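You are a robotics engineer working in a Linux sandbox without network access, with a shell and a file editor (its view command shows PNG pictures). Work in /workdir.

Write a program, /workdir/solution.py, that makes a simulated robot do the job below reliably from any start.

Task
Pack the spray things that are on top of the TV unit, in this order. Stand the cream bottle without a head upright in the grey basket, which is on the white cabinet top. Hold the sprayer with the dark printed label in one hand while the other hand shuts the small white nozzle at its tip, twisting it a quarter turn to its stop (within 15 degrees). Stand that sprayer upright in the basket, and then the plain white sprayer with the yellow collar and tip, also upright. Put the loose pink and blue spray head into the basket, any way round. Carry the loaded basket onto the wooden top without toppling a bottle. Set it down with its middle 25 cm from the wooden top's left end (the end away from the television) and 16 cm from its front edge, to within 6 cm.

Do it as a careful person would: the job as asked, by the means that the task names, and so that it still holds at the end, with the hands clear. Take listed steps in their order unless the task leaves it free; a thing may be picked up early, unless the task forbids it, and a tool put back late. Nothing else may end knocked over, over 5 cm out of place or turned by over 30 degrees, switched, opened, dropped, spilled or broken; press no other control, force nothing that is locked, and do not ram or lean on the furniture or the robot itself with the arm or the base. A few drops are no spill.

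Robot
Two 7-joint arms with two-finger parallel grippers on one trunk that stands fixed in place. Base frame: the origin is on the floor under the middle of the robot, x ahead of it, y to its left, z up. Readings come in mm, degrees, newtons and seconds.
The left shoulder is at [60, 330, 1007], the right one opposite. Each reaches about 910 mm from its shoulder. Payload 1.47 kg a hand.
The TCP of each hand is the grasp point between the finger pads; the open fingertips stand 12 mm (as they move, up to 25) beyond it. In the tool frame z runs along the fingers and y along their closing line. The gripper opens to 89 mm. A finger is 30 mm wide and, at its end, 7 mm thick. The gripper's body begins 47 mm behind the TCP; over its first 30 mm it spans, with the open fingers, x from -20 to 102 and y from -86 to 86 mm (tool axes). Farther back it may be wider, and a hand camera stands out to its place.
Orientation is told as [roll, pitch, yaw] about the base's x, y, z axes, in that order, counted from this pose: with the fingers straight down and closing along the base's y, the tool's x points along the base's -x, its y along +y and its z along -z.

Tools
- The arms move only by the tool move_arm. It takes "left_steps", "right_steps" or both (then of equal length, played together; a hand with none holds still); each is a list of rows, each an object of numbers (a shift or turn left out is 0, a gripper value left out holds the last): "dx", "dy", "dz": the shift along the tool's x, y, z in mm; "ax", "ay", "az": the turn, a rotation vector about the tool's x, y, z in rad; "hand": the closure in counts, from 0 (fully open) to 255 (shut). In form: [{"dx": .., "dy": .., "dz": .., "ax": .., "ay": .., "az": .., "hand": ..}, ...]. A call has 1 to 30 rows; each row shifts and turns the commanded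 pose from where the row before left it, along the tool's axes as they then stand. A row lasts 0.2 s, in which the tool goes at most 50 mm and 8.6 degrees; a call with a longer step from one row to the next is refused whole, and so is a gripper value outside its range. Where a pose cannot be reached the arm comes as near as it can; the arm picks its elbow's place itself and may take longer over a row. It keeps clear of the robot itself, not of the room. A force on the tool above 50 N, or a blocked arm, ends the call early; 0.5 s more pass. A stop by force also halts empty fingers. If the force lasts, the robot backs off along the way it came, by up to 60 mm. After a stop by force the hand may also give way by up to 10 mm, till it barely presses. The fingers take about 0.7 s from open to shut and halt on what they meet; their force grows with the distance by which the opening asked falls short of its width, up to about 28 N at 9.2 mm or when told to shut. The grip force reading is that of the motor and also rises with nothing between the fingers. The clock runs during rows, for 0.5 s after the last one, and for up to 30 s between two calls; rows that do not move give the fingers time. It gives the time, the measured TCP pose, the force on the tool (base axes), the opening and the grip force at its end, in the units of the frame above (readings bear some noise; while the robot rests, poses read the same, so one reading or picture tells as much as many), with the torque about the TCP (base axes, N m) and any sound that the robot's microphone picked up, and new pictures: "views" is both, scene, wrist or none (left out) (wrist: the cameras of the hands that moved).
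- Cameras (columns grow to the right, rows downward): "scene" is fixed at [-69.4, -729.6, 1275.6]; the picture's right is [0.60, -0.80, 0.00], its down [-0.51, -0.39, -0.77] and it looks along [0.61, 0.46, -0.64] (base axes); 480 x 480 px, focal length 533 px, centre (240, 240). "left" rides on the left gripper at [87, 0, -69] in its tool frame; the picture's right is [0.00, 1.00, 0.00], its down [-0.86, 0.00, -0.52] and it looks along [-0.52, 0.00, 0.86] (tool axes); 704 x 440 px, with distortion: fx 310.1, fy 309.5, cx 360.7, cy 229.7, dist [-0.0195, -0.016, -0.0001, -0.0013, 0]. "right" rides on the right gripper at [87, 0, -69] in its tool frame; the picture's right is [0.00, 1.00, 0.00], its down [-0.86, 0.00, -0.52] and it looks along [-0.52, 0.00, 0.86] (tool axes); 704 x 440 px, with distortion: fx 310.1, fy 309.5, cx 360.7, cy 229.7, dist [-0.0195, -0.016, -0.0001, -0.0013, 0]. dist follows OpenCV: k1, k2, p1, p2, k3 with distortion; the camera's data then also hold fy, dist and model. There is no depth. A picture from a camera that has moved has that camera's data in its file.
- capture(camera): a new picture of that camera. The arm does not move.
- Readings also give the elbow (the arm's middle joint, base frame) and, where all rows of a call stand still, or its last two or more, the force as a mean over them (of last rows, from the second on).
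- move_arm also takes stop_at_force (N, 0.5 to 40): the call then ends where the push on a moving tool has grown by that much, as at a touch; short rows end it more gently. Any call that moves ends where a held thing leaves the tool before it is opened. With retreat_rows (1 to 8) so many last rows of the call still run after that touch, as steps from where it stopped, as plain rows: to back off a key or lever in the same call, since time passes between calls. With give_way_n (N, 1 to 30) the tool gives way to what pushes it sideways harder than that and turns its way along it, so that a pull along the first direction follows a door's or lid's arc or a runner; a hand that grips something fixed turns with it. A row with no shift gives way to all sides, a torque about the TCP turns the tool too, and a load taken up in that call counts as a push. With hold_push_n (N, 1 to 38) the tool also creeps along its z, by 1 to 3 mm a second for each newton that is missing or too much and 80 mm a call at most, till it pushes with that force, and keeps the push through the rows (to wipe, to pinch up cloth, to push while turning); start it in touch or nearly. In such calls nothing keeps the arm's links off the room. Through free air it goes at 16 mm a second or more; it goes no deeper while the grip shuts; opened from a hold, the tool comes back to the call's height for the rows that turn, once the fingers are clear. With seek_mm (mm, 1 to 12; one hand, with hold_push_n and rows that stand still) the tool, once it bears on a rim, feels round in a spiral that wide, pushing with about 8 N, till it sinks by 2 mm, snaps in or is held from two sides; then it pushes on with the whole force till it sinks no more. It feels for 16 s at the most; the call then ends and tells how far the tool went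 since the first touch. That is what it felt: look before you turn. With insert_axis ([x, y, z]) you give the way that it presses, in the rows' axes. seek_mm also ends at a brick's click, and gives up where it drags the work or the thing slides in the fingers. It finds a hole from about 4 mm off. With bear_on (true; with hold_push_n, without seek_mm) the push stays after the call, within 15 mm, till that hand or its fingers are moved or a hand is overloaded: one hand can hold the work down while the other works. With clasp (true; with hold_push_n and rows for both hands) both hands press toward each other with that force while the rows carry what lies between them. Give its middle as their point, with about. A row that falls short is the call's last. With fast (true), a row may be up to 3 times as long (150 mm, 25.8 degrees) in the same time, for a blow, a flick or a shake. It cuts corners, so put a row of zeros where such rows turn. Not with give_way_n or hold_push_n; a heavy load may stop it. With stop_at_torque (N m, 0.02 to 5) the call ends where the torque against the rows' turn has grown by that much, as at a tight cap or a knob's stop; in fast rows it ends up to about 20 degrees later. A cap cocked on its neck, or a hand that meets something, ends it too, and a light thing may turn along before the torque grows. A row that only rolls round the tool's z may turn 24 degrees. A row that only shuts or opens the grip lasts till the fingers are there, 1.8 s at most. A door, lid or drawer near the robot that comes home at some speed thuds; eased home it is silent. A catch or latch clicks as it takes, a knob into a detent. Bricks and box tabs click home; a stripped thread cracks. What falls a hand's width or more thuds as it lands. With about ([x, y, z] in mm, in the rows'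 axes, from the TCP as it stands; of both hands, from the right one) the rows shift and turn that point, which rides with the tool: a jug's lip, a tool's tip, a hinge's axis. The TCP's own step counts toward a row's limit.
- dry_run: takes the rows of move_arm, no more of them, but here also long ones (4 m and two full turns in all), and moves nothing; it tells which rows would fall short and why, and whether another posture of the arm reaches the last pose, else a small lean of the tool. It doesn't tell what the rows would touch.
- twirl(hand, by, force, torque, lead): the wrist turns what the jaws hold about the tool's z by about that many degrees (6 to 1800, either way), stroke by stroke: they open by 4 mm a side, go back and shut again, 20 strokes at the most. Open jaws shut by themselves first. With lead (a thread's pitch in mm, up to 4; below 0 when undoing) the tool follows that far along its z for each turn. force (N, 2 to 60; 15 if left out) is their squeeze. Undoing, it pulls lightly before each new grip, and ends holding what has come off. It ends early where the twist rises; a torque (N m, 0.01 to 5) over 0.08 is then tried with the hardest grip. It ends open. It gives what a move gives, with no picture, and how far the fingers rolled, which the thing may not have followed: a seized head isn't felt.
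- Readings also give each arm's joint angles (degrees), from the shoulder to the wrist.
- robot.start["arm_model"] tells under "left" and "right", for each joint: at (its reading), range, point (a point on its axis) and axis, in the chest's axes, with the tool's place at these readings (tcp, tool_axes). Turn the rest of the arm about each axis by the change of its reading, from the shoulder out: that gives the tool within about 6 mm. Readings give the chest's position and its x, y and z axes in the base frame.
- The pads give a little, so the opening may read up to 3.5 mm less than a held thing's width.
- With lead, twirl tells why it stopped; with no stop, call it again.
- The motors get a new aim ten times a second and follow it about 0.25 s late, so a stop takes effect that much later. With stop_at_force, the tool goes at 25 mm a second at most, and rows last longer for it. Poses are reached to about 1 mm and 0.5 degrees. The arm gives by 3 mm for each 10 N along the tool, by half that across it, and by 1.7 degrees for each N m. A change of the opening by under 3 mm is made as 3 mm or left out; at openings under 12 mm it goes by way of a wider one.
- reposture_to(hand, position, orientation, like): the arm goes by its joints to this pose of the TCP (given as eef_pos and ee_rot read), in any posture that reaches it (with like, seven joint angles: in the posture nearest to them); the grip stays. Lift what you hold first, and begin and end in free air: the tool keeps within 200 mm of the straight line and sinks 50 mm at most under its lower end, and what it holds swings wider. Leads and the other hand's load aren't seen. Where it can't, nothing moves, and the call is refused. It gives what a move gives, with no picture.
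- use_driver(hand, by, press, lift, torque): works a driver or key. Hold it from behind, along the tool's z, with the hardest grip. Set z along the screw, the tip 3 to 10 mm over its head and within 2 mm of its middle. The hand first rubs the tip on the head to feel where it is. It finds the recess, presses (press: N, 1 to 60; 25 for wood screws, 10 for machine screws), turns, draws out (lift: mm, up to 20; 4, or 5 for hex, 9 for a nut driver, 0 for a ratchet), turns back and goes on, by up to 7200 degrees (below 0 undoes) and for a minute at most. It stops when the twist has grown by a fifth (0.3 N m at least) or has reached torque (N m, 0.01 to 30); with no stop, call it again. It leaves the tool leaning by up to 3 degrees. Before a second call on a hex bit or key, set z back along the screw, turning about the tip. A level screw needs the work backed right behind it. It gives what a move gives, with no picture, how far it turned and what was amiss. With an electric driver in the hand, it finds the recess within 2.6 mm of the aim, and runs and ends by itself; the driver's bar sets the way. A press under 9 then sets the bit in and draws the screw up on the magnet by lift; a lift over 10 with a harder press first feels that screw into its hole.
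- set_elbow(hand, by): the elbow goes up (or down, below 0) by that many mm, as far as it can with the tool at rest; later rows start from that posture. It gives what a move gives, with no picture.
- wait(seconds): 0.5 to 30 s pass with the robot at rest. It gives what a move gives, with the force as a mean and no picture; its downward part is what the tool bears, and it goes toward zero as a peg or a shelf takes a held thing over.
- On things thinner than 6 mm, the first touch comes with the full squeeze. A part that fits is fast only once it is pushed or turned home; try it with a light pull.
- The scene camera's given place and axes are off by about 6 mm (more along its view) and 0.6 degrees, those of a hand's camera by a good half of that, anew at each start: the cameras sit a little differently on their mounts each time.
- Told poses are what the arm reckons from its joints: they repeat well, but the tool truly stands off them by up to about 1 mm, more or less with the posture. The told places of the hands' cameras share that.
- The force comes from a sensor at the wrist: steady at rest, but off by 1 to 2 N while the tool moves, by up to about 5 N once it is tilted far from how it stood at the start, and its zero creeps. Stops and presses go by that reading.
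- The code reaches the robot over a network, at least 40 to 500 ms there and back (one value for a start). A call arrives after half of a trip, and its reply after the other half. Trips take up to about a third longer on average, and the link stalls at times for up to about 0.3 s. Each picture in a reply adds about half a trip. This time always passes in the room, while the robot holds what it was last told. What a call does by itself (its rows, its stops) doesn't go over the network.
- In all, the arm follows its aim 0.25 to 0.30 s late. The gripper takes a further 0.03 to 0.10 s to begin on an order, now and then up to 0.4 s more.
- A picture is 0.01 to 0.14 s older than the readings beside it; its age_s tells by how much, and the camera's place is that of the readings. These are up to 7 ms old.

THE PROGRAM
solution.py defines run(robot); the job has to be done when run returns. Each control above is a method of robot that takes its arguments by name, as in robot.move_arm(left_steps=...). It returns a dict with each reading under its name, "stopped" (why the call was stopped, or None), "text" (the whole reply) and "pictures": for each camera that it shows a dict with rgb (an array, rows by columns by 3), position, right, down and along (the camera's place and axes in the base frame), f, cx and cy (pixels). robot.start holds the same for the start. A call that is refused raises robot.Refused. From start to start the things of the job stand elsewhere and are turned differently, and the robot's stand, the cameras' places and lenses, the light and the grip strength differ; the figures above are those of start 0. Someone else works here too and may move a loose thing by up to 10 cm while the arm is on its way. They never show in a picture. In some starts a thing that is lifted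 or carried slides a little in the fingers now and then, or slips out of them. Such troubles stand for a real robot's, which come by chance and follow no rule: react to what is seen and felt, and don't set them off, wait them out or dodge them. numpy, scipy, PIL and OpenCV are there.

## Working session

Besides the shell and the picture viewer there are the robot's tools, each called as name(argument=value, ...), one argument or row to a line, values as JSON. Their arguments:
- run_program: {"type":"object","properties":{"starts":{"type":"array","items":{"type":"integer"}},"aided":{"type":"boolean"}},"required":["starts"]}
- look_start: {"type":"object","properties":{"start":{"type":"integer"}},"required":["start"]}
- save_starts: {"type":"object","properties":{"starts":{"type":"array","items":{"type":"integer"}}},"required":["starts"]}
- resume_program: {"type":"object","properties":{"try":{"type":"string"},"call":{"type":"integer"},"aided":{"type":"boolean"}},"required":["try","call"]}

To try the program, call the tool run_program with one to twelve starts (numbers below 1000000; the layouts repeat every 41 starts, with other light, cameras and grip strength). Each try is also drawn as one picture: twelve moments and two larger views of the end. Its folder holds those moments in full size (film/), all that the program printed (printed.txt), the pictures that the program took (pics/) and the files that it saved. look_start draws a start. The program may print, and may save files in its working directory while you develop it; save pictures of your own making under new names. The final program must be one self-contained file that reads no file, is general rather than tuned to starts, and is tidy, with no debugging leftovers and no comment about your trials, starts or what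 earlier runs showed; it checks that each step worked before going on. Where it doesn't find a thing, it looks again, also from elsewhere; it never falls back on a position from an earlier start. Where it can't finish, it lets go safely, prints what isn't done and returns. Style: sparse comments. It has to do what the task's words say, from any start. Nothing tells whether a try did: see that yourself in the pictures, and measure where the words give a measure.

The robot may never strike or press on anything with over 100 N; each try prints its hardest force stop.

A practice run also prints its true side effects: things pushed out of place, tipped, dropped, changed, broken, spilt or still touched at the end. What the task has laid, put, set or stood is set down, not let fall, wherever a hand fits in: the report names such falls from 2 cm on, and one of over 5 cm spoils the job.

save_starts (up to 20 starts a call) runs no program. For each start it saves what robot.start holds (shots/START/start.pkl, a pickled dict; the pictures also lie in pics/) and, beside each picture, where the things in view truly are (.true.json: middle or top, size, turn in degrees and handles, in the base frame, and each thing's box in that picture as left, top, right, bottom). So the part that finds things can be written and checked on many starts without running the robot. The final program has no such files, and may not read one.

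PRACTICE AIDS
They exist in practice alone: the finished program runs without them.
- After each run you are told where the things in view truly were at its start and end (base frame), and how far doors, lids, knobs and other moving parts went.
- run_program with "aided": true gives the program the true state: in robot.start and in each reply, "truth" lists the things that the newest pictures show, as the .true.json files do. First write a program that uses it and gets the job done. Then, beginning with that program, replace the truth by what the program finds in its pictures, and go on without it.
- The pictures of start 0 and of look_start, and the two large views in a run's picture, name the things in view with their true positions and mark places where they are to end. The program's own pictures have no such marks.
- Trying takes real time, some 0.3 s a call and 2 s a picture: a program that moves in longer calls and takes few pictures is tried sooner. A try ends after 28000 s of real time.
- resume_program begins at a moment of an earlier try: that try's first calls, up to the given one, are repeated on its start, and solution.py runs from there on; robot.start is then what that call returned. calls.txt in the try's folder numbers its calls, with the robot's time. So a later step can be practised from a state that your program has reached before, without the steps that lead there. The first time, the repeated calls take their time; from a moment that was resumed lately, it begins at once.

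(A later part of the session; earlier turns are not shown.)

```bash
cd /workdir
sed -n '/BOTH move_basket.lower/,$p' runs/028_start205/log.txt | sed -n '/PLAN the pink/,$p' | sed -n '/PLAN the basket/,$p' | grep -E "PLAN|>>|match bask|travel|shut|glide" | sed -E 's/  */ /g; s/spy_close\///; s/goal.*//' | cut -c1-120 | head -60
```

```text
PLAN the basket left w 3.2 cost 8.5 heading -23 tilt 20 
189 t375 l close_on/travel [378.8 344. 695.8] F [-0.1 0.9 -1.1] o 30.0 1.0 
 match bask q0.72 e2.7/0 moved 5
>> Setback: the basket is not where it was.
PLAN the basket left w 3.2 cost 8.5 heading -22 tilt 20 
191 t378 l travel/glide/glide_together [378.3 342.1 695.5] F [-0.1 0.5 -0.9] o 30.0 
 match bask q0.73 e2.4/0 moved 3
>> Setback: the basket is not where it was.
PLAN the basket left w 3.2 cost 8.8 heading -22 tilt 20 
193 t381 l travel/glide/glide_together [380.1 342. 695.4] F [-0.2 0.7 -0.8] o 30.0 
 match bask q0.73 e2.7/0 moved 1
>> Setback: the basket is not where it was.
PLAN the basket left w 3.2 cost 8.8 heading -22 tilt 20 
195 t384 l travel/glide/glide_together [380.1 342. 695.5] F [ 0. 0.7 -0.8] o 30.0 
 match bask q0.73 e3.1/0 moved 2
>> Setback: the basket is not where it was.
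PLAN the basket left w 3.2 cost 8.8 heading -22 tilt 20 
197 t386 l travel/glide/glide_together [380.2 341.8 695.5] F [ 0.2 1. -0.8] o 30.0 
 match bask q0.73 e2.8/0 moved 1
>> Setback: the basket is not where it was.
PLAN the basket left w 3.2 cost 8.8 heading -22 tilt 20 
199 t389 l travel/glide/glide_together [379.8 341.8 695.2] F [ 0.1 0.8 -0.8] o 30.0 
 match bask q0.73 e2.9/0 moved 1
>> Setback: the basket is not where it was.
PLAN the basket left w 3.2 cost 8.8 heading -22 tilt 20 
201 t392 l travel/glide/glide_together [380. 342.9 695.3] F [-0.2 0.5 -0.6] o 30.0 
 match bask q0.73 e2.5/0 moved 1
>> Setback: the basket is not where it was.
PLAN the basket left w 3.2 cost 8.8 heading -22 tilt 20 
203 t395 l travel/glide/glide_together [379.5 342.1 695.3] F [ 0.1 0.8 -0.9] o 30.0 
 match bask q0.73 e2.6/0 moved 1
>> Setback: the basket is not where it was.
PLAN the basket left w 3.2 cost 8.8 heading -22 tilt 20 
205 t398 l travel/glide/glide_together [379.5 342. 695.4] F [ 0. 0.8 -1. ] o 30.0 
 match bask q0.73 e2.8/0 moved 1
>> Setback: the basket is not where it was.
PLAN the basket left w 3.2 cost 8.8 heading -22 tilt 20 
207 t401 l travel/glide/glide_together [380.7 342.4 695.2] F [ 0.1 1. -0.7] o 30.0 
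 match bask q0.73 e3.0/0 moved 2
>> Setback: the basket is not where it was.
PLAN the basket left w 3.2 cost 8.4 heading -71 tilt 13 
209 t405 l close_on/travel [391. 349.8 696.3] F [-0.4 0.4 -0.5] o 30.0 0.0 
 match bask q0.72 e2.6/0 moved 2
211 t408 l close_on/glide/glide_together [390.5 348.5 569.1] F [-0.2 0.7 -0.4] o 30.0 
 match bask q0.74 e3.4/0 moved 7
213 t410 l close_on/glide/glide_together [392.4 339.5 532.5] F [ 0. 0. -0.6] o 30.0 
214 t412 l close_on/glide/glide_together [394.6 332.1 496.6] F [-0.1 0.2 -0.6] o 30.0 
215 t413 l close_on/shut [394.8 331.7 497. ] F [ 0. -1. 0.3] o 3.2 
PLAN the basket right w 3.2 cost 8.4 heading 59 tilt 20 
217 t417 r close_on/travel [478.2 91.1 695.2] F [ 0.2 -1.3 0.8] o 30.0 2.0 
 match bask q0.66 e4.7/0 moved 9
219 t420 r close_on/glide/glide_together [474.4 94.6 555.8] F [ 0.2 -1.1 1.1] o 30.0 
 match bask q0.65 e4.8/0 moved 7
221 t422 r close_on/glide/glide_together [483.2 107.4 521.1] F [ 0.2 -1. 1.3] o 30.0 
222 t424 r close_on/glide/glide_together [490.1 118.7 486.2] F [ 0.3 -1.1 1.3] o 30.0 
223 t427 r close_on/shut [490.5 117.3 485.2] F [ 1.5 -3.3 1.1] o 3.2 
224 t429 BOTH deliver/move_basket/glide_together [394. 333. 542.5] F [-1.9 3. -2. ] o 3.2 [489.9 117.5 531. ] F [ 1.8 -3
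225 t436 BOTH deliver/move_basket/glide_together [486.7 -15. 541.3] F [-0.1 3.9 -2.3] o 3.2 [ 532.8 -247.7 532.1] F [ 0.
226 t439 BOTH deliver/move_basket/glide_together [ 530.4 -186. 540.2] F [-0.3 4. -2.1] o 3.2 [ 556. -421.5 531.6] F [ 0.
227 t442 BOTH move_basket/lower/glide_together [ 530.3 -187. 519.6] F [ 0.2 2. -2.3] o 3.2 [ 556. -422.7 511.1] F [-0.5 
```

```bash
cd /workdir; wc -l dev/*.py | tail -30; cat dev/q2_job.py
```

```text
    25 dev/e2.py
    16 dev/e3.py
    51 dev/e4.py
    70 dev/e5.py
    85 dev/fake.py
    32 dev/kin.py
    20 dev/lint.py
    14 dev/mont.py
    20 dev/off.py
   157 dev/p1_base.py
    92 dev/p2_kin.py
   152 dev/p3_shapes.py
   148 dev/p4_view.py
    54 dev/p5_find.py
   141 dev/p6_scene.py
   289 dev/p7_arm.py
   354 dev/p8_plan.py
   239 dev/p9_things.py
   200 dev/q1_lookout.py
   307 dev/q2_job.py
     7 dev/qs.py
    18 dev/rec.py
    77 dev/spy.py
    18 dev/spy2.py
    26 dev/spy3.py
    30 dev/vis.py
    62 dev/x2.py
    25 dev/x3.py
    51 dev/xlib.py
  2906 total


# ---------------------------------------------------------------- the job

PACKING = (*BOTTLES, SPRAY_HEAD)
TRIES = 16


class Job:
    def __init__(self, robot):
        self.scene, readings = Scene(), dict(robot.start)
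        self.arms = left, right = [Arm(robot, readings, self.scene, side) for side in ("left", "right")]
        left.other, right.other = right, left
        self.lookout = Lookout(self.scene, self.arms)
        self.grips, self.grip_used, self.lifted = all_grips(), None, []
        self.nozzle_turned, self.nozzle_shut = 0, False

    def holder(self):
        return next((arm for arm in self.arms if arm.load), None)

    def repeat(self, attempt, *arguments):
        """Repeats an attempt till it finds its work done."""
        self.lookout.doubts.clear()
        tries = 0
        while tries < TRIES:
            try:
                if attempt(*arguments):
                    return
                tries += 1
            except Mishap as mishap:
                print(f"Setback: {mishap}.")
                tries += mishap.tries
        raise Mishap("too many tries")

    def pack(self, last):
        """Packs the next thing that is due, up to the given one."""
        self.lookout.find_all()
        if not self.holder():
            name = self.due(last)
            if name is None:
                return True
            self.pick(name, self.plan_pick(name))
        holder = self.holder()
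        if self.needs_twist(holder.load.name) and self.grip_used is self.grips[LABELLED][0]:
            self.shut_nozzle(holder)
        self.set_down(holder)
        return False

    def due(self, last):
        """The first thing that is not packed yet, or else the bottle in the basket that leaves no room for it."""
        for name in PACKING[:PACKING.index(last) + 1]:
            self.lookout.find(name)
            if self.needs_twist(name) or not self.scene.packed(name):
                return name if np.isfinite(self.basket_places(name)[1]).any() else worst_seated(self.scene, name)
        return None

    def needs_twist(self, name):
        return name == LABELLED and not self.nozzle_shut

    def basket_places(self, name):
        if name == SPRAY_HEAD:
            return head_places(self.scene)
        return bottle_places(self.scene, name, self.arms[1].kinematics.shoulder)

    def plan_pick(self, name):
        """A grip that serves to pack the thing, or else one to put it where it can be gripped better."""
        families = self.grips[name]
        ways = fitting = ways_to_take(self.arms, name, families)
        if self.needs_twist(name):
            fitting = [way for way in ways if way.arm.side == "right" and way.grips is families[0]]
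        plan = plan_transfer(fitting, name, *self.basket_places(name))
        if plan.cost > 7:
            aside = plan_transfer(ways, name, *free_places(self.scene, name))
            aside.cost += 3 + 5 * self.lifted.count(name)
            plan = best_plan([plan, aside])
        if ways[0].cost.min() > 5 and name not in self.scene.contents():
            goals, cost = roomier_places(self.arms, name, families)
            shove = plan_carry(self.arms, self.grips[BASKET][0], goals) if cost + 2.5 < ways[0].cost.min() else Plan()
            if shove.cost < np.inf:
                self.move_basket(shove)
                self.scene.unsure.add(name)
                raise Mishap(f"the basket was in the way of {name}")
        if plan.cost == np.inf:
            self.lookout.seek(name)
            raise Mishap(f"no hand can reach {name}")
        return plan

    def close_on(self, name, plan):
        """Goes to the planned grip, looking at the thing on the way, and shuts the hand on it."""
        arm, grips, planned = plan.arm, plan.grips, self.scene.poses[name]
        if not arm.other.load:
            arm.other.park()
        arm.grip(grips.opening)
        hover = grips.stops(self.scene, name, planned, plan.index)[0]
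        arm.travel(hover, arm.kinematics.solve(stack([hover]), [plan.posture])[0][0])
        for stage in ("hover", "near"):
            self.lookout.confirm(name, arm.look())
            seen = self.scene.poses[name]
            hover, near, halfway, tool, *rising = grips.stops(self.scene, name, seen, plan.index, plan.sway)
            distance, angle = near.gap(grips.stops(self.scene, name, planned, plan.index)[1])
            way = [near, halfway, tool, *rising * (name != BASKET)]
            if distance > 30 or angle > 20 or not arm.can_pass(way, grips.spheres, (name,)):
                raise Mishap(f"{name} is not where it was")
            if stage == "near" or norm(hover.p - near.p) < 30:
                break
            arm.glide(near)
        arm.glide(near, halfway)
        touched = arm.glide(tool, step=6, stop_at_force=7)
        if not touched or arm.is_at(tool):
            arm.shut(yielding=bool(arm.other.load))
            if max(0.45 * grips.width, grips.width - 9) < arm.opening < grips.width + 7:
                self.grip_used = grips
                return arm.take(name, grips.ways[plan.index])
        self.scene.unsure.add(name)
        self.withdraw(arm, grips.opening, near, hover)
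        self.lookout.seek(name)
        raise Mishap(f"the hand did not close well on {name}")

    def withdraw(self, arm, opening, near, hover):
        arm.grip(opening)
        arm.glide(near, hover, step=25)

    def pick(self, name, plan):
        self.close_on(name, plan)
        self.lifted.append(name)
        arm = plan.arm
        arm.glide(*plan.grips.as_held(arm.load).stops(self.scene, name, arm.held, sway=plan.sway)[4::2], step=25)

    def plan_set_down(self, arm):
        name = arm.load.name
        plan = Plan() if self.needs_twist(name) else plan_placing(arm, self.grip_used, *self.basket_places(name))
        if plan.cost == np.inf:
            plan = plan_placing(arm, self.grip_used, *free_places(self.scene, name))
        if plan.cost == np.inf:
            raise Mishap(f"there is no place for {name}")
        return plan

    def set_down(self, arm):
        name, plan = arm.load.name, self.plan_set_down(arm)
        above, basket = plan.grips.stops(self.scene, name, plan.goal)[-1], self.scene.poses[BASKET]
        arm.other.park()
        arm.travel(above, plan.posture)
        view = arm.look()
        self.lookout.check_hold(arm, [view])
        goal = plan.goal
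        if self.scene.over_basket(goal.p):
            self.lookout.confirm(BASKET, view)
            goal = self.scene.poses[BASKET] @ basket.inverse @ goal
        stops = self.grip_used.as_held(arm.load).stops(self.scene, name, goal)
        hover, near, _, tool, *_, now_above = stops
        distance, angle = now_above.gap(above)
        if distance > 40 or angle > 12 or not arm.can_pass(stops[::-1], self.grip_used.spheres):
            raise Mishap(f"the place for {name} has changed")
        arm.glide(now_above)
        touched = arm.glide(tool.shifted(30 * UP), step=10, stop_at_force=3.5) \
            or arm.glide(tool.shifted(-26 * UP), step=3, stop_at_force=3)
        early = arm.pose.p[2] - tool.p[2]
        if early > 27 or not (touched or name == SPRAY_HEAD):
            arm.glide(now_above, step=25)
            self.scene.unsure.update([BASKET, *self.scene.contents()])
            raise Mishap(f"{name} did not come to rest where expected")
        arm.unload()
        self.withdraw(arm, self.grip_used.opening, near.shifted(early * UP), hover.shifted(early * UP))

    def shut_nozzle(self, holder):
        helper = holder.other
        station, posture, roll, helper_posture = plan_twist(holder)
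        holder.travel(station @ holder.load.hold.inverse, posture)
        helper.grip(32)
        helper.travel(holder.held @ nozzle_tool(roll, 60), helper_posture)
        for _ in range(3):
            self.lookout.check_hold(holder, [holder.look(), helper.look()])
            sprayer = holder.held
            helper.glide(sprayer @ nozzle_tool(roll, 60), sprayer @ nozzle_tool(roll, 20))
            try:
                if self.pinch_nozzle(helper, sprayer @ nozzle_tool(roll)):
                    self.twist(helper)
            finally:
                helper.grip(32)
                helper.glide(helper.pose.backed(60), step=20)
            holder.check_grip()
            if self.nozzle_shut:
                return helper.park()
            helper.glide(sprayer @ nozzle_tool(roll, 60))
        raise Mishap("the nozzle did not come to its stop")

    def pinch_nozzle(self, helper, tool):
        """Shuts the fingers on the nozzle; a wider grip is on the head behind it, a narrower one on its very tip."""
        for _ in range(3):
            if helper.glide(tool, step=5, stop_at_force=6):
                return False
            helper.shut()
            if 13 < helper.opening < 16:
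                return True
            tool = tool.backed(2.5 if helper.opening > 14.5 else -3)
            helper.grip(32)
        return False

    def twist(self, helper):
        """Turns the nozzle clockwise, yielding sideways, till the torque between the hands rises at its stop."""
        holder, step = helper.other, TWIST_STROKE / 11

        def between_hands(reading):
            return (holder.read(reading) - helper.read(reading)) / 2

        def torque():
            helper.call("wait", seconds=0.5)
            return between_hands("moment") @ helper.pose.R[:, 2]

        rest, felt = torque(), []
        for _ in range(11):
            push = between_hands("contact_force")
            give = -0.3 * (push - np.clip(push, -1.5, 1.5))
            helper.glide(helper.pose.shifted(np.clip(give, -2, 2)) @ Pose(np.zeros(3), yawed(step)))
            felt.append(torque() - rest)
            if helper.opening < 11 or holder.opening < 11:
                return
            self.nozzle_turned += step
            if felt[-1] > (np.median(felt[:-1]) + 0.05 if len(felt) > 3 else 0.14):
                self.nozzle_shut = self.nozzle_turned > 80
                return

    def move_basket(self, plan):
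        if plan.cost == np.inf:
            self.scene.unsure.add(BASKET)
            raise Mishap("no hand can carry the basket")
        carriers = []
        try:
            for part in filter(None, (plan, plan.partner)):
                self.close_on(BASKET, part)
                carriers.append(part.arm)
            start = self.scene.poses[BASKET]
            path = basket_path(self.scene, start, plan.goal)
            for arm in carriers:
                arm.load.hold = arm.pose.inverse @ start
            for poses, step in ((path[:1], 8), (path[1:], 14)):
                glide_together({arm: poses @ arm.load.hold.inverse for arm in carriers}, step)
        finally:
            self.lower(carriers, plan.grips)

    def lower(self, arms, grips):
        """Sets what these hands hold straight down and takes them away."""
        holders = [arm for arm in arms if arm.load]
        for force in (5, 9) * bool(holders):
            bottom = holders[0].held.apply(SHAPES[holders[0].load.name].corners)[:, 2].min()
            down = (CABINET_TOP - 15 - bottom) * UP
            glide_together({arm: [arm.pose.shifted(down)] for arm in holders}, 3, stop_at_force=force)
        for arm in holders:
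            arm.unload()
        for arm in arms:
            arm.grip(grips.opening)
        for arm in arms:
            near = arm.pose.backed(STANDOFF)
            arm.glide(near, near.shifted(max(ABOVE_THINGS + 25 - near.p[2], 0) * UP), step=25)

    def delivered(self):
        return BASKET in self.scene.poses and norm(self.scene.room.local(self.scene.poses[BASKET].p)[:2] - GOAL) < 45

    def deliver(self):
        scene = self.scene
        self.lookout.find_all()
        if self.delivered() or not all(scene.packed(name) for name in PACKING):
            return True
        grips, = self.grips[BASKET]
        plan = plan_carry(self.arms, grips, *delivery_places(scene))
        if plan.cost > 14 and scene.room.local(scene.poses[BASKET].p)[1] > 215:
            # The hands do not span the whole way with ease, so the basket first comes nearer along the cabinet.
            halfway = scene.room @ level(grid([80], [190], [0, 90, 180, 270]), CABINET_TOP)
            plan = best_plan([plan, plan_carry(self.arms, grips, halfway, 6)])
        self.move_basket(plan)
        return False

    def clear(self, arm):
        """Sets down what a hand still holds and takes the hand out of the way."""
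        try:
            if arm.load:
                self.set_down(arm)
        except Mishap:
            self.lower([arm], self.grip_used)
        arm.park()

    def undone(self):
        steps = {f"packing {name}": self.scene.packed(name) for name in PACKING}
        steps.update({"shutting the nozzle": self.nozzle_shut, "carrying the basket": self.delivered()})
        return [step for step, done in steps.items() if not done]

    def work(self):
        """Does the steps in their order, and again where the last look finds one undone."""
        self.repeat(self.lookout.survey)
        for _ in range(4):
            for name in PACKING:
                self.repeat(self.pack, name)
            for step in (self.lookout.review, self.deliver, self.lookout.review):
                self.repeat(step)
            if not self.undone():
                return


def run(robot):
    job = Job(robot)
    for stage in (job.work, *(functools.partial(job.clear, arm) for arm in job.arms)):
        try:
            stage()
        except Exception as trouble:  # Whatever went wrong, the hands are still emptied and cleared.
            print(f"Stopping: {trouble}.")
    left = job.undone()
    print("Not done: " + ", ".join(left) + "." if left else "All done.")
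```

```bash
cd /workdir; cat dev/p8_plan.py; cat tmp/ed.py
```

```text
# ---------------------------------------------------------------- planning

STANDOFF = 75
SLOTS = np.array([[-85, 42, 0], [0, -42, 0], [85, 42, 0]])
TWIST_STROKE = 115
GOAL = np.array([160.0, -245.0])


class Grips:
    """Tool poses on a shape that close to one width, each with the way in that leaves the shape untouched."""

    def __init__(self, shape, tools, costs, width, opening, ways=None):
        ways = tools.R[..., 2] if ways is None else ways
        self.width, self.opening, self.spheres = width, opening, hand_spheres(opening, width)

        def gap(poses, spheres):
            return (shape.distance(poses.apply(spheres[:, :3])) - spheres[:, 3]).min(1)

        way_in = [gap(tools.shifted(-back * ways), self.spheres) for back in range(0, STANDOFF, 12)]
        costs = costs + crowding(np.min(way_in, 0), 1.5, 8)
        free = np.isfinite(costs) & (gap(tools, hand_spheres(width + 4)) > -2.5)
        self.tools, self.ways, self.costs = tools[free], ways[free], costs[free]

    def as_held(self, load):
        """The one grip that a hand has on its load."""
        grip = copy.copy(self)
        grip.tools, grip.ways = stack([load.hold.inverse]), load.way[None]
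        return grip

    def stops(self, scene, name, things, index=0, sway=0):
        """From hovering to the grip on a thing and up to carrying height with it; reversed, they set it down."""
        tools = things @ self.tools[index]
        way = (things.R @ self.ways[index][..., None])[..., 0]
        near = tools.shifted(-STANDOFF * way)
        hover = near.shifted(np.maximum(ABOVE_THINGS - near.backed(-25).p[..., 2:], 0) * UP)
        lift = carrying_height(scene, name, things.p) - things.apply(SHAPES[name].corners[::3])[..., 2].min(-1)
        rising = [tools.shifted(sway + np.multiply.outer(40 + share * (lift - 40), UP)) for share in (0, 0.5, 1)]
        return [hover, near, tools.shifted(-STANDOFF / 2 * way), tools, *rising]


def carrying_height(scene, name, places):
    """Just above the basket's handles, or above all things where a taller one stands near."""
    low = CABINET_TOP + HANDLE_HEIGHT + 38
    points = np.concatenate([pose.apply(SHAPES[each].skin) for each, pose in scene.poses.items() if each != name])
    tall = points[points[:, 2] > low - 15, :2]
    crowded = norm(places[..., None, :2] - tall).min(-1, initial=FAR) < 70
    return np.where(crowded | (name == SPRAY_HEAD), ABOVE_THINGS - 15, low)


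def neck_grips(shape):
    """Grips round a bottle's neck; the costly ones are for a bottle that has fallen over."""
    heading, tilt, roll, height, back = grid(np.arange(0, 360, 15), [25, 35, 45, 55, 70, 85, 100], [180, 0],
                                             [130, 115], [4, 14]).T
    tools = Pose(np.outer(height, UP), aim(heading, tilt, roll)).backed(back)
    costs = ((np.minimum(tilt, 80) - 40) / 25) ** 2 + 3 * (roll == 0) + 2 * (height < 130) + 2 * (back > 4)
    if shape is BOTTLE:
        return Grips(shape, tools, costs, 37, 66)
    # A sprayer's head would hook the fingers on a slanting way out.
    return Grips(shape, tools, costs + 2, 37, 66, unit(tools.R[..., 2] * [1, 1, 0]))


def barrel_grips():
    """Grips on the flat sides of a sprayer's head, from behind, with the fingertips clear of its round stem."""
    tilt = np.arange(12.0, 45, 6)
    axes = aim(0, tilt, 180)
    tools = Pose([11, 0, 169] + axes @ [15, 0, -fingertip(19)], axes)
    return Grips(SPRAYER, tools, ((tilt - 28) / 20) ** 2, 19, 52)


def head_grips():
    """Random grips on the loose head: on its tube, collar, flanks and nose, and from its top to under its collar."""
    rng = np.random.default_rng(0)

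    def pinches(centres, closings, depths, width, opening, costs):
        depth, aside = rng.uniform([depths[0], -7], [depths[1], 7], (len(centres), 2)).T
        closings = closings * rng.choice([-1, 1], (len(centres), 1))
        across = unit(np.cross(closings, rng.normal(size=centres.shape)))
        axes = np.stack([across, closings, np.cross(across, closings)], -1)
        tools = Pose(centres + aside[:, None] * across, axes).backed(fingertip(width) - depth)
        return Grips(HEAD, tools, costs + ((depths[1] - depth) / 12) ** 2 + (aside / 9) ** 2, width, opening)

    heights, spokes = rng.uniform(-82, 20, 20000), yawed(rng.uniform(0, 360, 20000))[..., 0]
    tube = np.c_[np.interp(heights, TUBE[::-1, 2], TUBE[::-1, 0]), 0 * heights, heights]
    return [pinches(tube, spokes, (8, 20), 4.4, 38, ramp(-heights, 65, 85)),
            pinches(tube, spokes, (6, 16), 4.4, 22, ramp(-heights, 65, 85) + 2),
            pinches(np.tile([-10, 0, 47], (3000, 1)), spokes[:3000], (7, 20), 33, 56, 0.5),
            pinches(rng.uniform([-15, 0, 80], [30, 0, 84], (2000, 3)), [0, 1, 0], (4, 14), 21.5, 48, 0),
            pinches(np.tile([41, 0, 82], (2000, 1)), UP, (4, 12), 16, 36, 1),
            pinches(rng.uniform([-20, -10, 66], [0, 10, 66], (3000, 3)), UP, (4, 12), 55, 78, 1.5)]


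def rim_grips():
    """Grips on the flat parts of the wall; on a rounded corner the shutting fingers would jerk the basket round."""
    flat = (np.abs(Basket.rim[:, :2]) < [78, 10]).any(1)
    index, flip, lean, depth = grid(np.flatnonzero(flat), [-1, 1], [-30, -15, 0, 15, 30], [38, 50]).T
    rim, outward = Basket.rim[index.astype(int)], Basket.outward[index.astype(int)]
    down = unit(-UP - FLARE * outward)
    across = unit(outward - FLARE * UP) * flip[:, None]
    axes = np.stack([np.cross(across, down), across, down], -1) @ turn([0, 1, 0], lean)
    tools = Pose(rim - outward, axes).backed(fingertip(3) - depth)
    return Grips(Basket, tools, (lean / 30) ** 2 + (50 - depth) / 15, 3.2, 30)


def all_grips():
    sprayer = [barrel_grips(), neck_grips(SPRAYER)]
    return {CREAM: [neck_grips(BOTTLE)], LABELLED: sprayer, PLAIN: sprayer, SPRAY_HEAD: head_grips(),
            BASKET: [rim_grips()]}


def settled(scene, name, poses):
    """The poses raised or lowered till the thing touches the ground, and the cost of lowering it there."""
    shape = SHAPES[name]
    lowest = poses.apply(shape.corners)[..., 2].min(-1)
    poses = poses.shifted((scene.ground(poses.p) - lowest)[:, None] * UP)
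    gap = np.min([scene.gap(placed(poses.shifted(rise * UP), padded(shape.skin, 0)), (name, "wood", "cabinet"))
                  for rise in (0, 45, 90, 135)], 0)
    return poses, crowding(gap, 2, 10)


def bottle_places(scene, name, shoulder):
    """Upright poses in the basket. Three bottles stand in a zigzag that leaves the middle of the near side free."""
    basket = scene.poses[BASKET]
    others = [scene.poses[each].p for each in scene.contents() if each in BOTTLES and each != name]
    inside = basket.local(np.reshape(others, (-1, 3))) * [1, 1, 0]
    spots = grid(np.linspace(-85, 85, 13), np.linspace(-42, 42, 7), [0])
    costs = np.full(len(spots), np.inf)
    for slots in (SLOTS, -SLOTS):
        free = slots[cdist(slots, inside).min(1, initial=FAR) > 100]
        pattern = 6 * abs(3 - len(inside) - len(free)) + 3 * (basket.R @ slots.sum(0) @ [1, 0.6, 0] > 0)
        for slot in free:
            nearness = (norm(basket.apply(free) - shoulder).max() - norm(basket.at(slot) - shoulder)) / 50
            costs = np.minimum(costs, pattern + nearness + norm(spots - slot) / 10)
    costs = np.where(cdist(spots, inside).min(1, initial=FAR) > 97, np.minimum(costs, 20), np.inf)
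    index, yaw = grid(cheapest(costs, 8), np.arange(0, 360, 15)).T
    poses, extra = settled(scene, name, Pose(basket.apply(spots[index.astype(int)]), yawed(yaw)))
    return poses, costs[index.astype(int)] + extra


def worst_seated(scene, newcomer):
    """The bottle in the basket that has toppled or is farthest from its slot; the newcomer if there is none."""
    names = [name for name in scene.contents() if name in BOTTLES and name != newcomer]
    if not names:
        return newcomer
    inside = scene.poses[BASKET].local(np.array([scene.poses[name].p for name in names]))
    misses = min((cdist(inside, slots).min(1) for slots in (SLOTS, -SLOTS)), key=np.sum)
    return names[np.argmax(misses + [FAR * (not scene.packed(name)) for name in names])]


def bottle_attitudes(name):
    """Turns of a bottle and what each costs: upright, or lying so that it can be stood up with the next grip."""
    upright = yawed(np.arange(0, 360, 15))
    heading, roll = grid([105, 130, 155], np.arange(0, 360, 15) if name == CREAM else [90, 270]).T
    lying = yawed(heading) @ turn([0, 1, 0], 90 if name == CREAM else 98) @ yawed(roll)
    costs = angle_between(upright[..., 0], [0, 1, 0]) / 60 * (name != CREAM)
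    return np.r_[upright, lying], np.r_[costs, np.full(len(lying), 10)]


def head_attitudes():
    """Turns of the loose head with its tube up, slanting or level, and what each costs."""
    rows = np.r_[grid([0], [0], np.arange(0, 360, 30)), grid(np.arange(0, 360, 45), [25, 50], np.arange(0, 360, 45)),
                 grid(np.arange(0, 360, 20), [88], [0, 90, 180, 270])]
    return aim(rows[:, 0], rows[:, 1], rows[:, 2]), np.minimum(rows[:, 1], 50) / 40


def head_places(scene):
    """Poses of the loose head in the roomiest corners of the basket, best where its tube does not lean outward."""
    basket = scene.poses[BASKET]
    floor = basket.apply(grid(np.arange(-110, 111, 10), np.arange(-70, 71, 10), [30]))
    spots = peaks(floor, scene.distance(floor, (SPRAY_HEAD, "wood", "cabinet")), [35, 35, 1], 4)
    axes, costs = head_attitudes()
    spot, turned = grid(range(len(spots)), range(len(axes))).astype(int).T
    poses = Pose(spots[spot] - axes[turned] @ [5, 0, 60], axes[turned])
    inside = scene.over_basket(poses.p, 30)
    poses, extra = settled(scene, SPRAY_HEAD, poses[inside])
    return poses, costs[turned[inside]] + extra + 4 * ramp(past_rim(basket.local(poses.at(TUBE[-1]))), -35, 15)


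def free_places(scene, name):
    """Poses on the wooden top where a thing can rest to be gripped anew, best where both hands get at it."""
    spots = scene.room.apply(grid([70, 110, 150, 190], np.arange(-70, -500, -40), [WOOD_TOP + 60]))
    room = scene.distance(spots, (name, "wood", "cabinet"))
    costs = 4 * (1 - ramp(room, 50, 120)) + norm(np.abs(spots[:, :2]) + [0, 330]) / 100
    chosen = peaks(np.c_[spots, costs - costs.min()], -costs, [50, 50, 1, FAR], 3)
    axes, costs = head_attitudes() if name == SPRAY_HEAD else bottle_attitudes(name)
    spot, turned = grid(range(len(chosen)), range(len(axes))).astype(int).T
    poses, extra = settled(scene, name, Pose(chosen[spot, :3], axes[turned]))
    return poses, chosen[spot, 3] + costs[turned] + extra


@dataclass
class Plan:
    cost: float = np.inf
    arm: Arm = None
    grips: Grips = None
    index: int = 0
    goal: Pose = None
    posture: np.ndarray = None
    sway: np.ndarray = 0
    partner: "Plan" = None


def best_plan(plans):
    return min(plans, key=lambda plan: plan.cost, default=Plan())


def way_up(scene, name, sway):
    """Spheres on a thing's skin at several stages of being lifted."""
    stages = [scene.poses[name].shifted(min(rise / 40, 1) * sway + rise * UP) for rise in (20, 40, 70, 100, 140, 180)]
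    return placed(stack(stages), padded(SHAPES[name].skin, 0)).reshape(-1, 4)


def ways_to_take(arms, name, families, skip=()):
    """For each arm and kind of grip, a plan that holds the costs and postures of all its grips."""
    scene, skip = arms[0].scene, (name, *skip)
    sways = np.r_[[np.zeros(3)], *(size * yawed(np.arange(0, 360, 45))[..., 0] for size in (12, 25, 50))]
    gaps = [scene.gap(way_up(scene, name, sway), (*skip, "wood", "cabinet")) for sway in sways]
    k = np.argmax(np.minimum(gaps, 35) - norm(sways) / 20)
    plans = []
    for arm, grips in itertools.product(arms, families):
        index = np.arange(len(grips.tools))
        stops = grips.stops(scene, name, scene.poses[name], index, sways[k])
        costs, postures = arm.assess(stops, grips.spheres, grips.costs + 8 * (1 - ramp(gaps[k], -4, 4)), skip)
        plans.append(Plan(costs + arm.effort(postures) / 2, arm, grips, index, None, postures, sways[k]))
    return sorted(plans, key=lambda plan: plan.cost.min())


def plan_transfer(ways, name, goals, goal_costs):
    """The best way to take a thing that also serves to set it down at one of the goals."""
    best = Plan()
    for way in ways:
        index, goal = grid(cheapest(way.cost, 40), cheapest(goal_costs, 300)).astype(int).T
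        if len(index) and way.cost.min() + goal_costs.min() < best.cost:
            stops = way.grips.stops(way.arm.scene, name, goals[goal], index)[::-1]
            total, _ = way.arm.assess(stops, way.grips.spheres, way.cost[index] + goal_costs[goal], (name,))
            k = np.argmin(total)
            if total[k] < best.cost:
                best = Plan(total[k], way.arm, way.grips, index[k], goals[goal[k]], way.posture[index[k]], way.sway)
    return best


def plan_placing(arm, grips, goals, goal_costs):
    usable = cheapest(goal_costs, 300)
    if not len(usable):
        return Plan()
    grips = grips.as_held(arm.load)
    stops = grips.stops(arm.scene, arm.load.name, goals[usable])[::-1]
    costs, postures = arm.assess(stops, grips.spheres, goal_costs[usable])
    k = np.argmin(costs + arm.effort(postures) / 2)
    return Plan(costs[k], arm, grips, 0, goals[usable[k]], postures[k])


def nozzle_tool(roll, back=0.0):
    """The pose on a sprayer of the tool whose fingertips pinch the nozzle."""
    axes = aim(180, angle_between(NOZZLE_AXIS, UP), 180) @ yawed(roll)
    return Pose(NOZZLE, axes).backed(fingertip(14.5) - 5 + back)


def plan_twist(holder):
    """Where one hand holds the sprayer, and how the other is rolled when it begins to twist."""
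    scene, helper, hold = holder.scene, holder.other, holder.load.hold
    yaws = np.sign(helper.kinematics.shoulder[1]) * np.array([50, 70, 90, 110])
    stations = scene.room @ level(grid([30, 80, 130], [-60, -140, -220], yaws), WOOD_TOP + 45)
    costs = crowding(scene.gap(placed(stations, holder.load.spheres)), 15, 35)
    costs, postures = holder.assess([stations @ hold.inverse], hand_spheres(holder.opening), costs)
    rolls, hand = np.arange(-180, 180, 15), hand_spheres(32, 14.5)
    own, turning = placed(hold.inverse, hand_spheres(holder.opening)), []
    for roll in rolls:
        swept = placed(nozzle_tool(roll + np.linspace(0, TWIST_STROKE, 9)), hand).reshape(-1, 4)
        turning.append((past_spheres(swept[:, :3], own) - swept[:, 3]).min())
    station, roll = grid(range(len(stations)), range(len(rolls))).astype(int).T
    stops = [stations[station] @ nozzle_tool(rolls[roll] + by, back)
             for by, back in ((0, 60), (0, 0), (TWIST_STROKE / 2, 0), (TWIST_STROKE, 0), (TWIST_STROKE, 60))]
    total, second = helper.assess(stops, hand, costs[station] + crowding(np.array(turning), 1, 15)[roll], limit=250)
    k = np.argmin(total)
    if not np.isfinite(total[k]):
        raise Mishap("the hands cannot meet at the nozzle")
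    return stations[station[k]], postures[station[k]], rolls[roll[k]], second[k]


def basket_path(scene, start, goal):
    """Level poses of the basket from where it stands to a goal, just above the tops and clear of the wall."""
    first, last = scene.room.inverse @ start, scene.room.inverse @ goal
    share = np.linspace(0, 1, 13)
    yaws = bearing(first.R[:, 0]) + wrap(bearing(last.R[:, 0]) - bearing(first.R[:, 0])) * ramp(share, 0.2, 0.9)
    places = first.p + ramp(share, 0.1, 1)[:, None] * (last.p - first.p)
    places[:, 2] = max(first.p[2], last.p[2]) + 24
    deepest = WALL - 35 - (Basket.rim @ yawed(yaws)[:, 0].T).max(0)
    places[1:-1, 0] = np.minimum(places[1:-1, 0], deepest[1:-1])
    return scene.room @ Pose(places, yawed(yaws))


def roomier_places(arms, name, families):
    """Poses of the basket on the cabinet that leave a hand room to take a thing, and what taking it then costs."""
    scene = arms[0].scene
    basket, riders = scene.poses[BASKET], (BASKET, *scene.contents())
    yaw = bearing((scene.room.inverse @ basket).R[:, 0])
    rows = grid([30, 60, 95], np.arange(140, 400, 25), yaw + np.arange(-90, 91, 15))
    goals = scene.room @ level(rows, CABINET_TOP)
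    free = scene.gap(placed(goals, padded(Basket.skin, 0)), (*riders, "cabinet")) > 12
    goals, rows = goals[free], rows[free]
    others = [each for each in (*scene.poses, *scene.furniture) if each not in riders]
    ways, costs = ways_to_take(arms, name, families, riders), np.full(len(goals), np.inf)
    for way in ways[:3]:
        for k in cheapest(way.cost, 24)[::3]:
            stops = stack(way.grips.stops(scene, name, scene.poses[name], k, way.sway))
            swept = np.r_[placed(stops, way.grips.spheres).reshape(-1, 4), way_up(scene, name, way.sway)[::3]]
            gaps = scene.gap(placed(basket @ goals.inverse, swept), others)
            costs = np.minimum(costs, way.cost[k] + crowding(gaps, 8, 30))
    distance, angle = basket.gap(goals)
    order = cheapest(costs + distance / 150 + angle / 60 + np.maximum(60 - rows[:, 0], 0) / 40, 3)
    return goals[order], costs[order].max(initial=0) if len(order) else np.inf


def delivery_places(scene):
    """Poses of the basket at its goal, drawn forward as far as each needs to keep off the wall, and their costs."""
    yaws = np.array([0, 75, 90, 105, 180, 255, 270, 285])
    depths = np.minimum(GOAL[0], WALL - 17 - (Basket.rim @ yawed(yaws)[:, 0].T).max(0))
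    return scene.room @ level(np.c_[depths, 0 * yaws + GOAL[1], yaws], WOOD_TOP), (GOAL[0] - depths) / 15


def plan_carry(arms, grips, goals, goal_costs=0.0):
    """The best grips on the rim with which both hands, or if need be one, can carry the basket to one of the goals."""
    scene, plans = arms[0].scene, []
    start, riders = scene.poses[BASKET], (BASKET, *scene.contents())
    index, levers = np.arange(len(grips.tools)), grips.tools.p[:, :2]
    hover, near, _, tools = grips.stops(scene, BASKET, start, index)[:4]
    costs = grips.costs + crowding(np.min([scene.gap(placed(stop, grips.spheres), (BASKET,)) for stop in (
        hover, near, tools.backed(50), tools.backed(25), tools)], 0))
    goal_costs = goal_costs + start.gap(goals)[1] / 60
    for k in cheapest(goal_costs, 4):
        goal, path = goals[k], basket_path(scene, start, goals[k])
        passing = scene.gap(placed(path[2:], padded(Basket.skin, 0)), (*riders, SPRAY_HEAD, "wood", "cabinet")).min()
        extra = goal_costs[k] + crowding(passing, 3, 15)
        above_goal, _, _, at_goal = grips.stops(scene, BASKET, goal, index)[:4]
        stops = [hover, tools, *(pose @ grips.tools for pose in path[::2]), at_goal, above_goal]
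        options = [arm.assess(stops, grips.spheres, costs + extra / 2, riders, limit=160) for arm in arms]
        for arm, (total, postures) in zip(arms, options):
            alone = total + extra / 2 + norm(levers) / 12 + 4
            plans.append(Plan(alone.min(), arm, grips, alone.argmin(), goal, postures[alone.argmin()]))
        left, right = grid(*(cheapest(total, 160) for total, _ in options)).astype(int).T
        paired = options[0][0][left] + options[1][0][right] + norm(levers[left] + levers[right]) / 50
        for stop in stops:
            paired[stop.backed(247).p[left, 1] - stop.backed(247).p[right, 1] < 220] = np.inf
        for pair in cheapest(paired, 60):
            hands = placed(grips.tools[[left[pair], right[pair]]], grips.spheres)
            if (past_spheres(hands[0, :, :3], hands[1]) - hands[0, :, 3]).min() > 45:
                first, second = (Plan(paired[pair], arm, grips, i, goal, postures[i])
                                 for arm, i, (_, postures) in zip(arms, (left[pair], right[pair]), options))
                first.partner = second
                plans.append(first)
                break
    return best_plan(plans)
def sub(path, old, new):
    path='/workdir/dev/'+path; s=open(path).read(); assert s.count(old)==1,(path,old,s.count(old)); open(path,'w').write(s.replace(old,new))
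def between(path, a, b, new):
    path='/workdir/dev/'+path; s=open(path).read(); i=s.index(a); j=s.index(b,i+1) if b else len(s); open(path,'w').write(s[:i]+new+s[j:])
```

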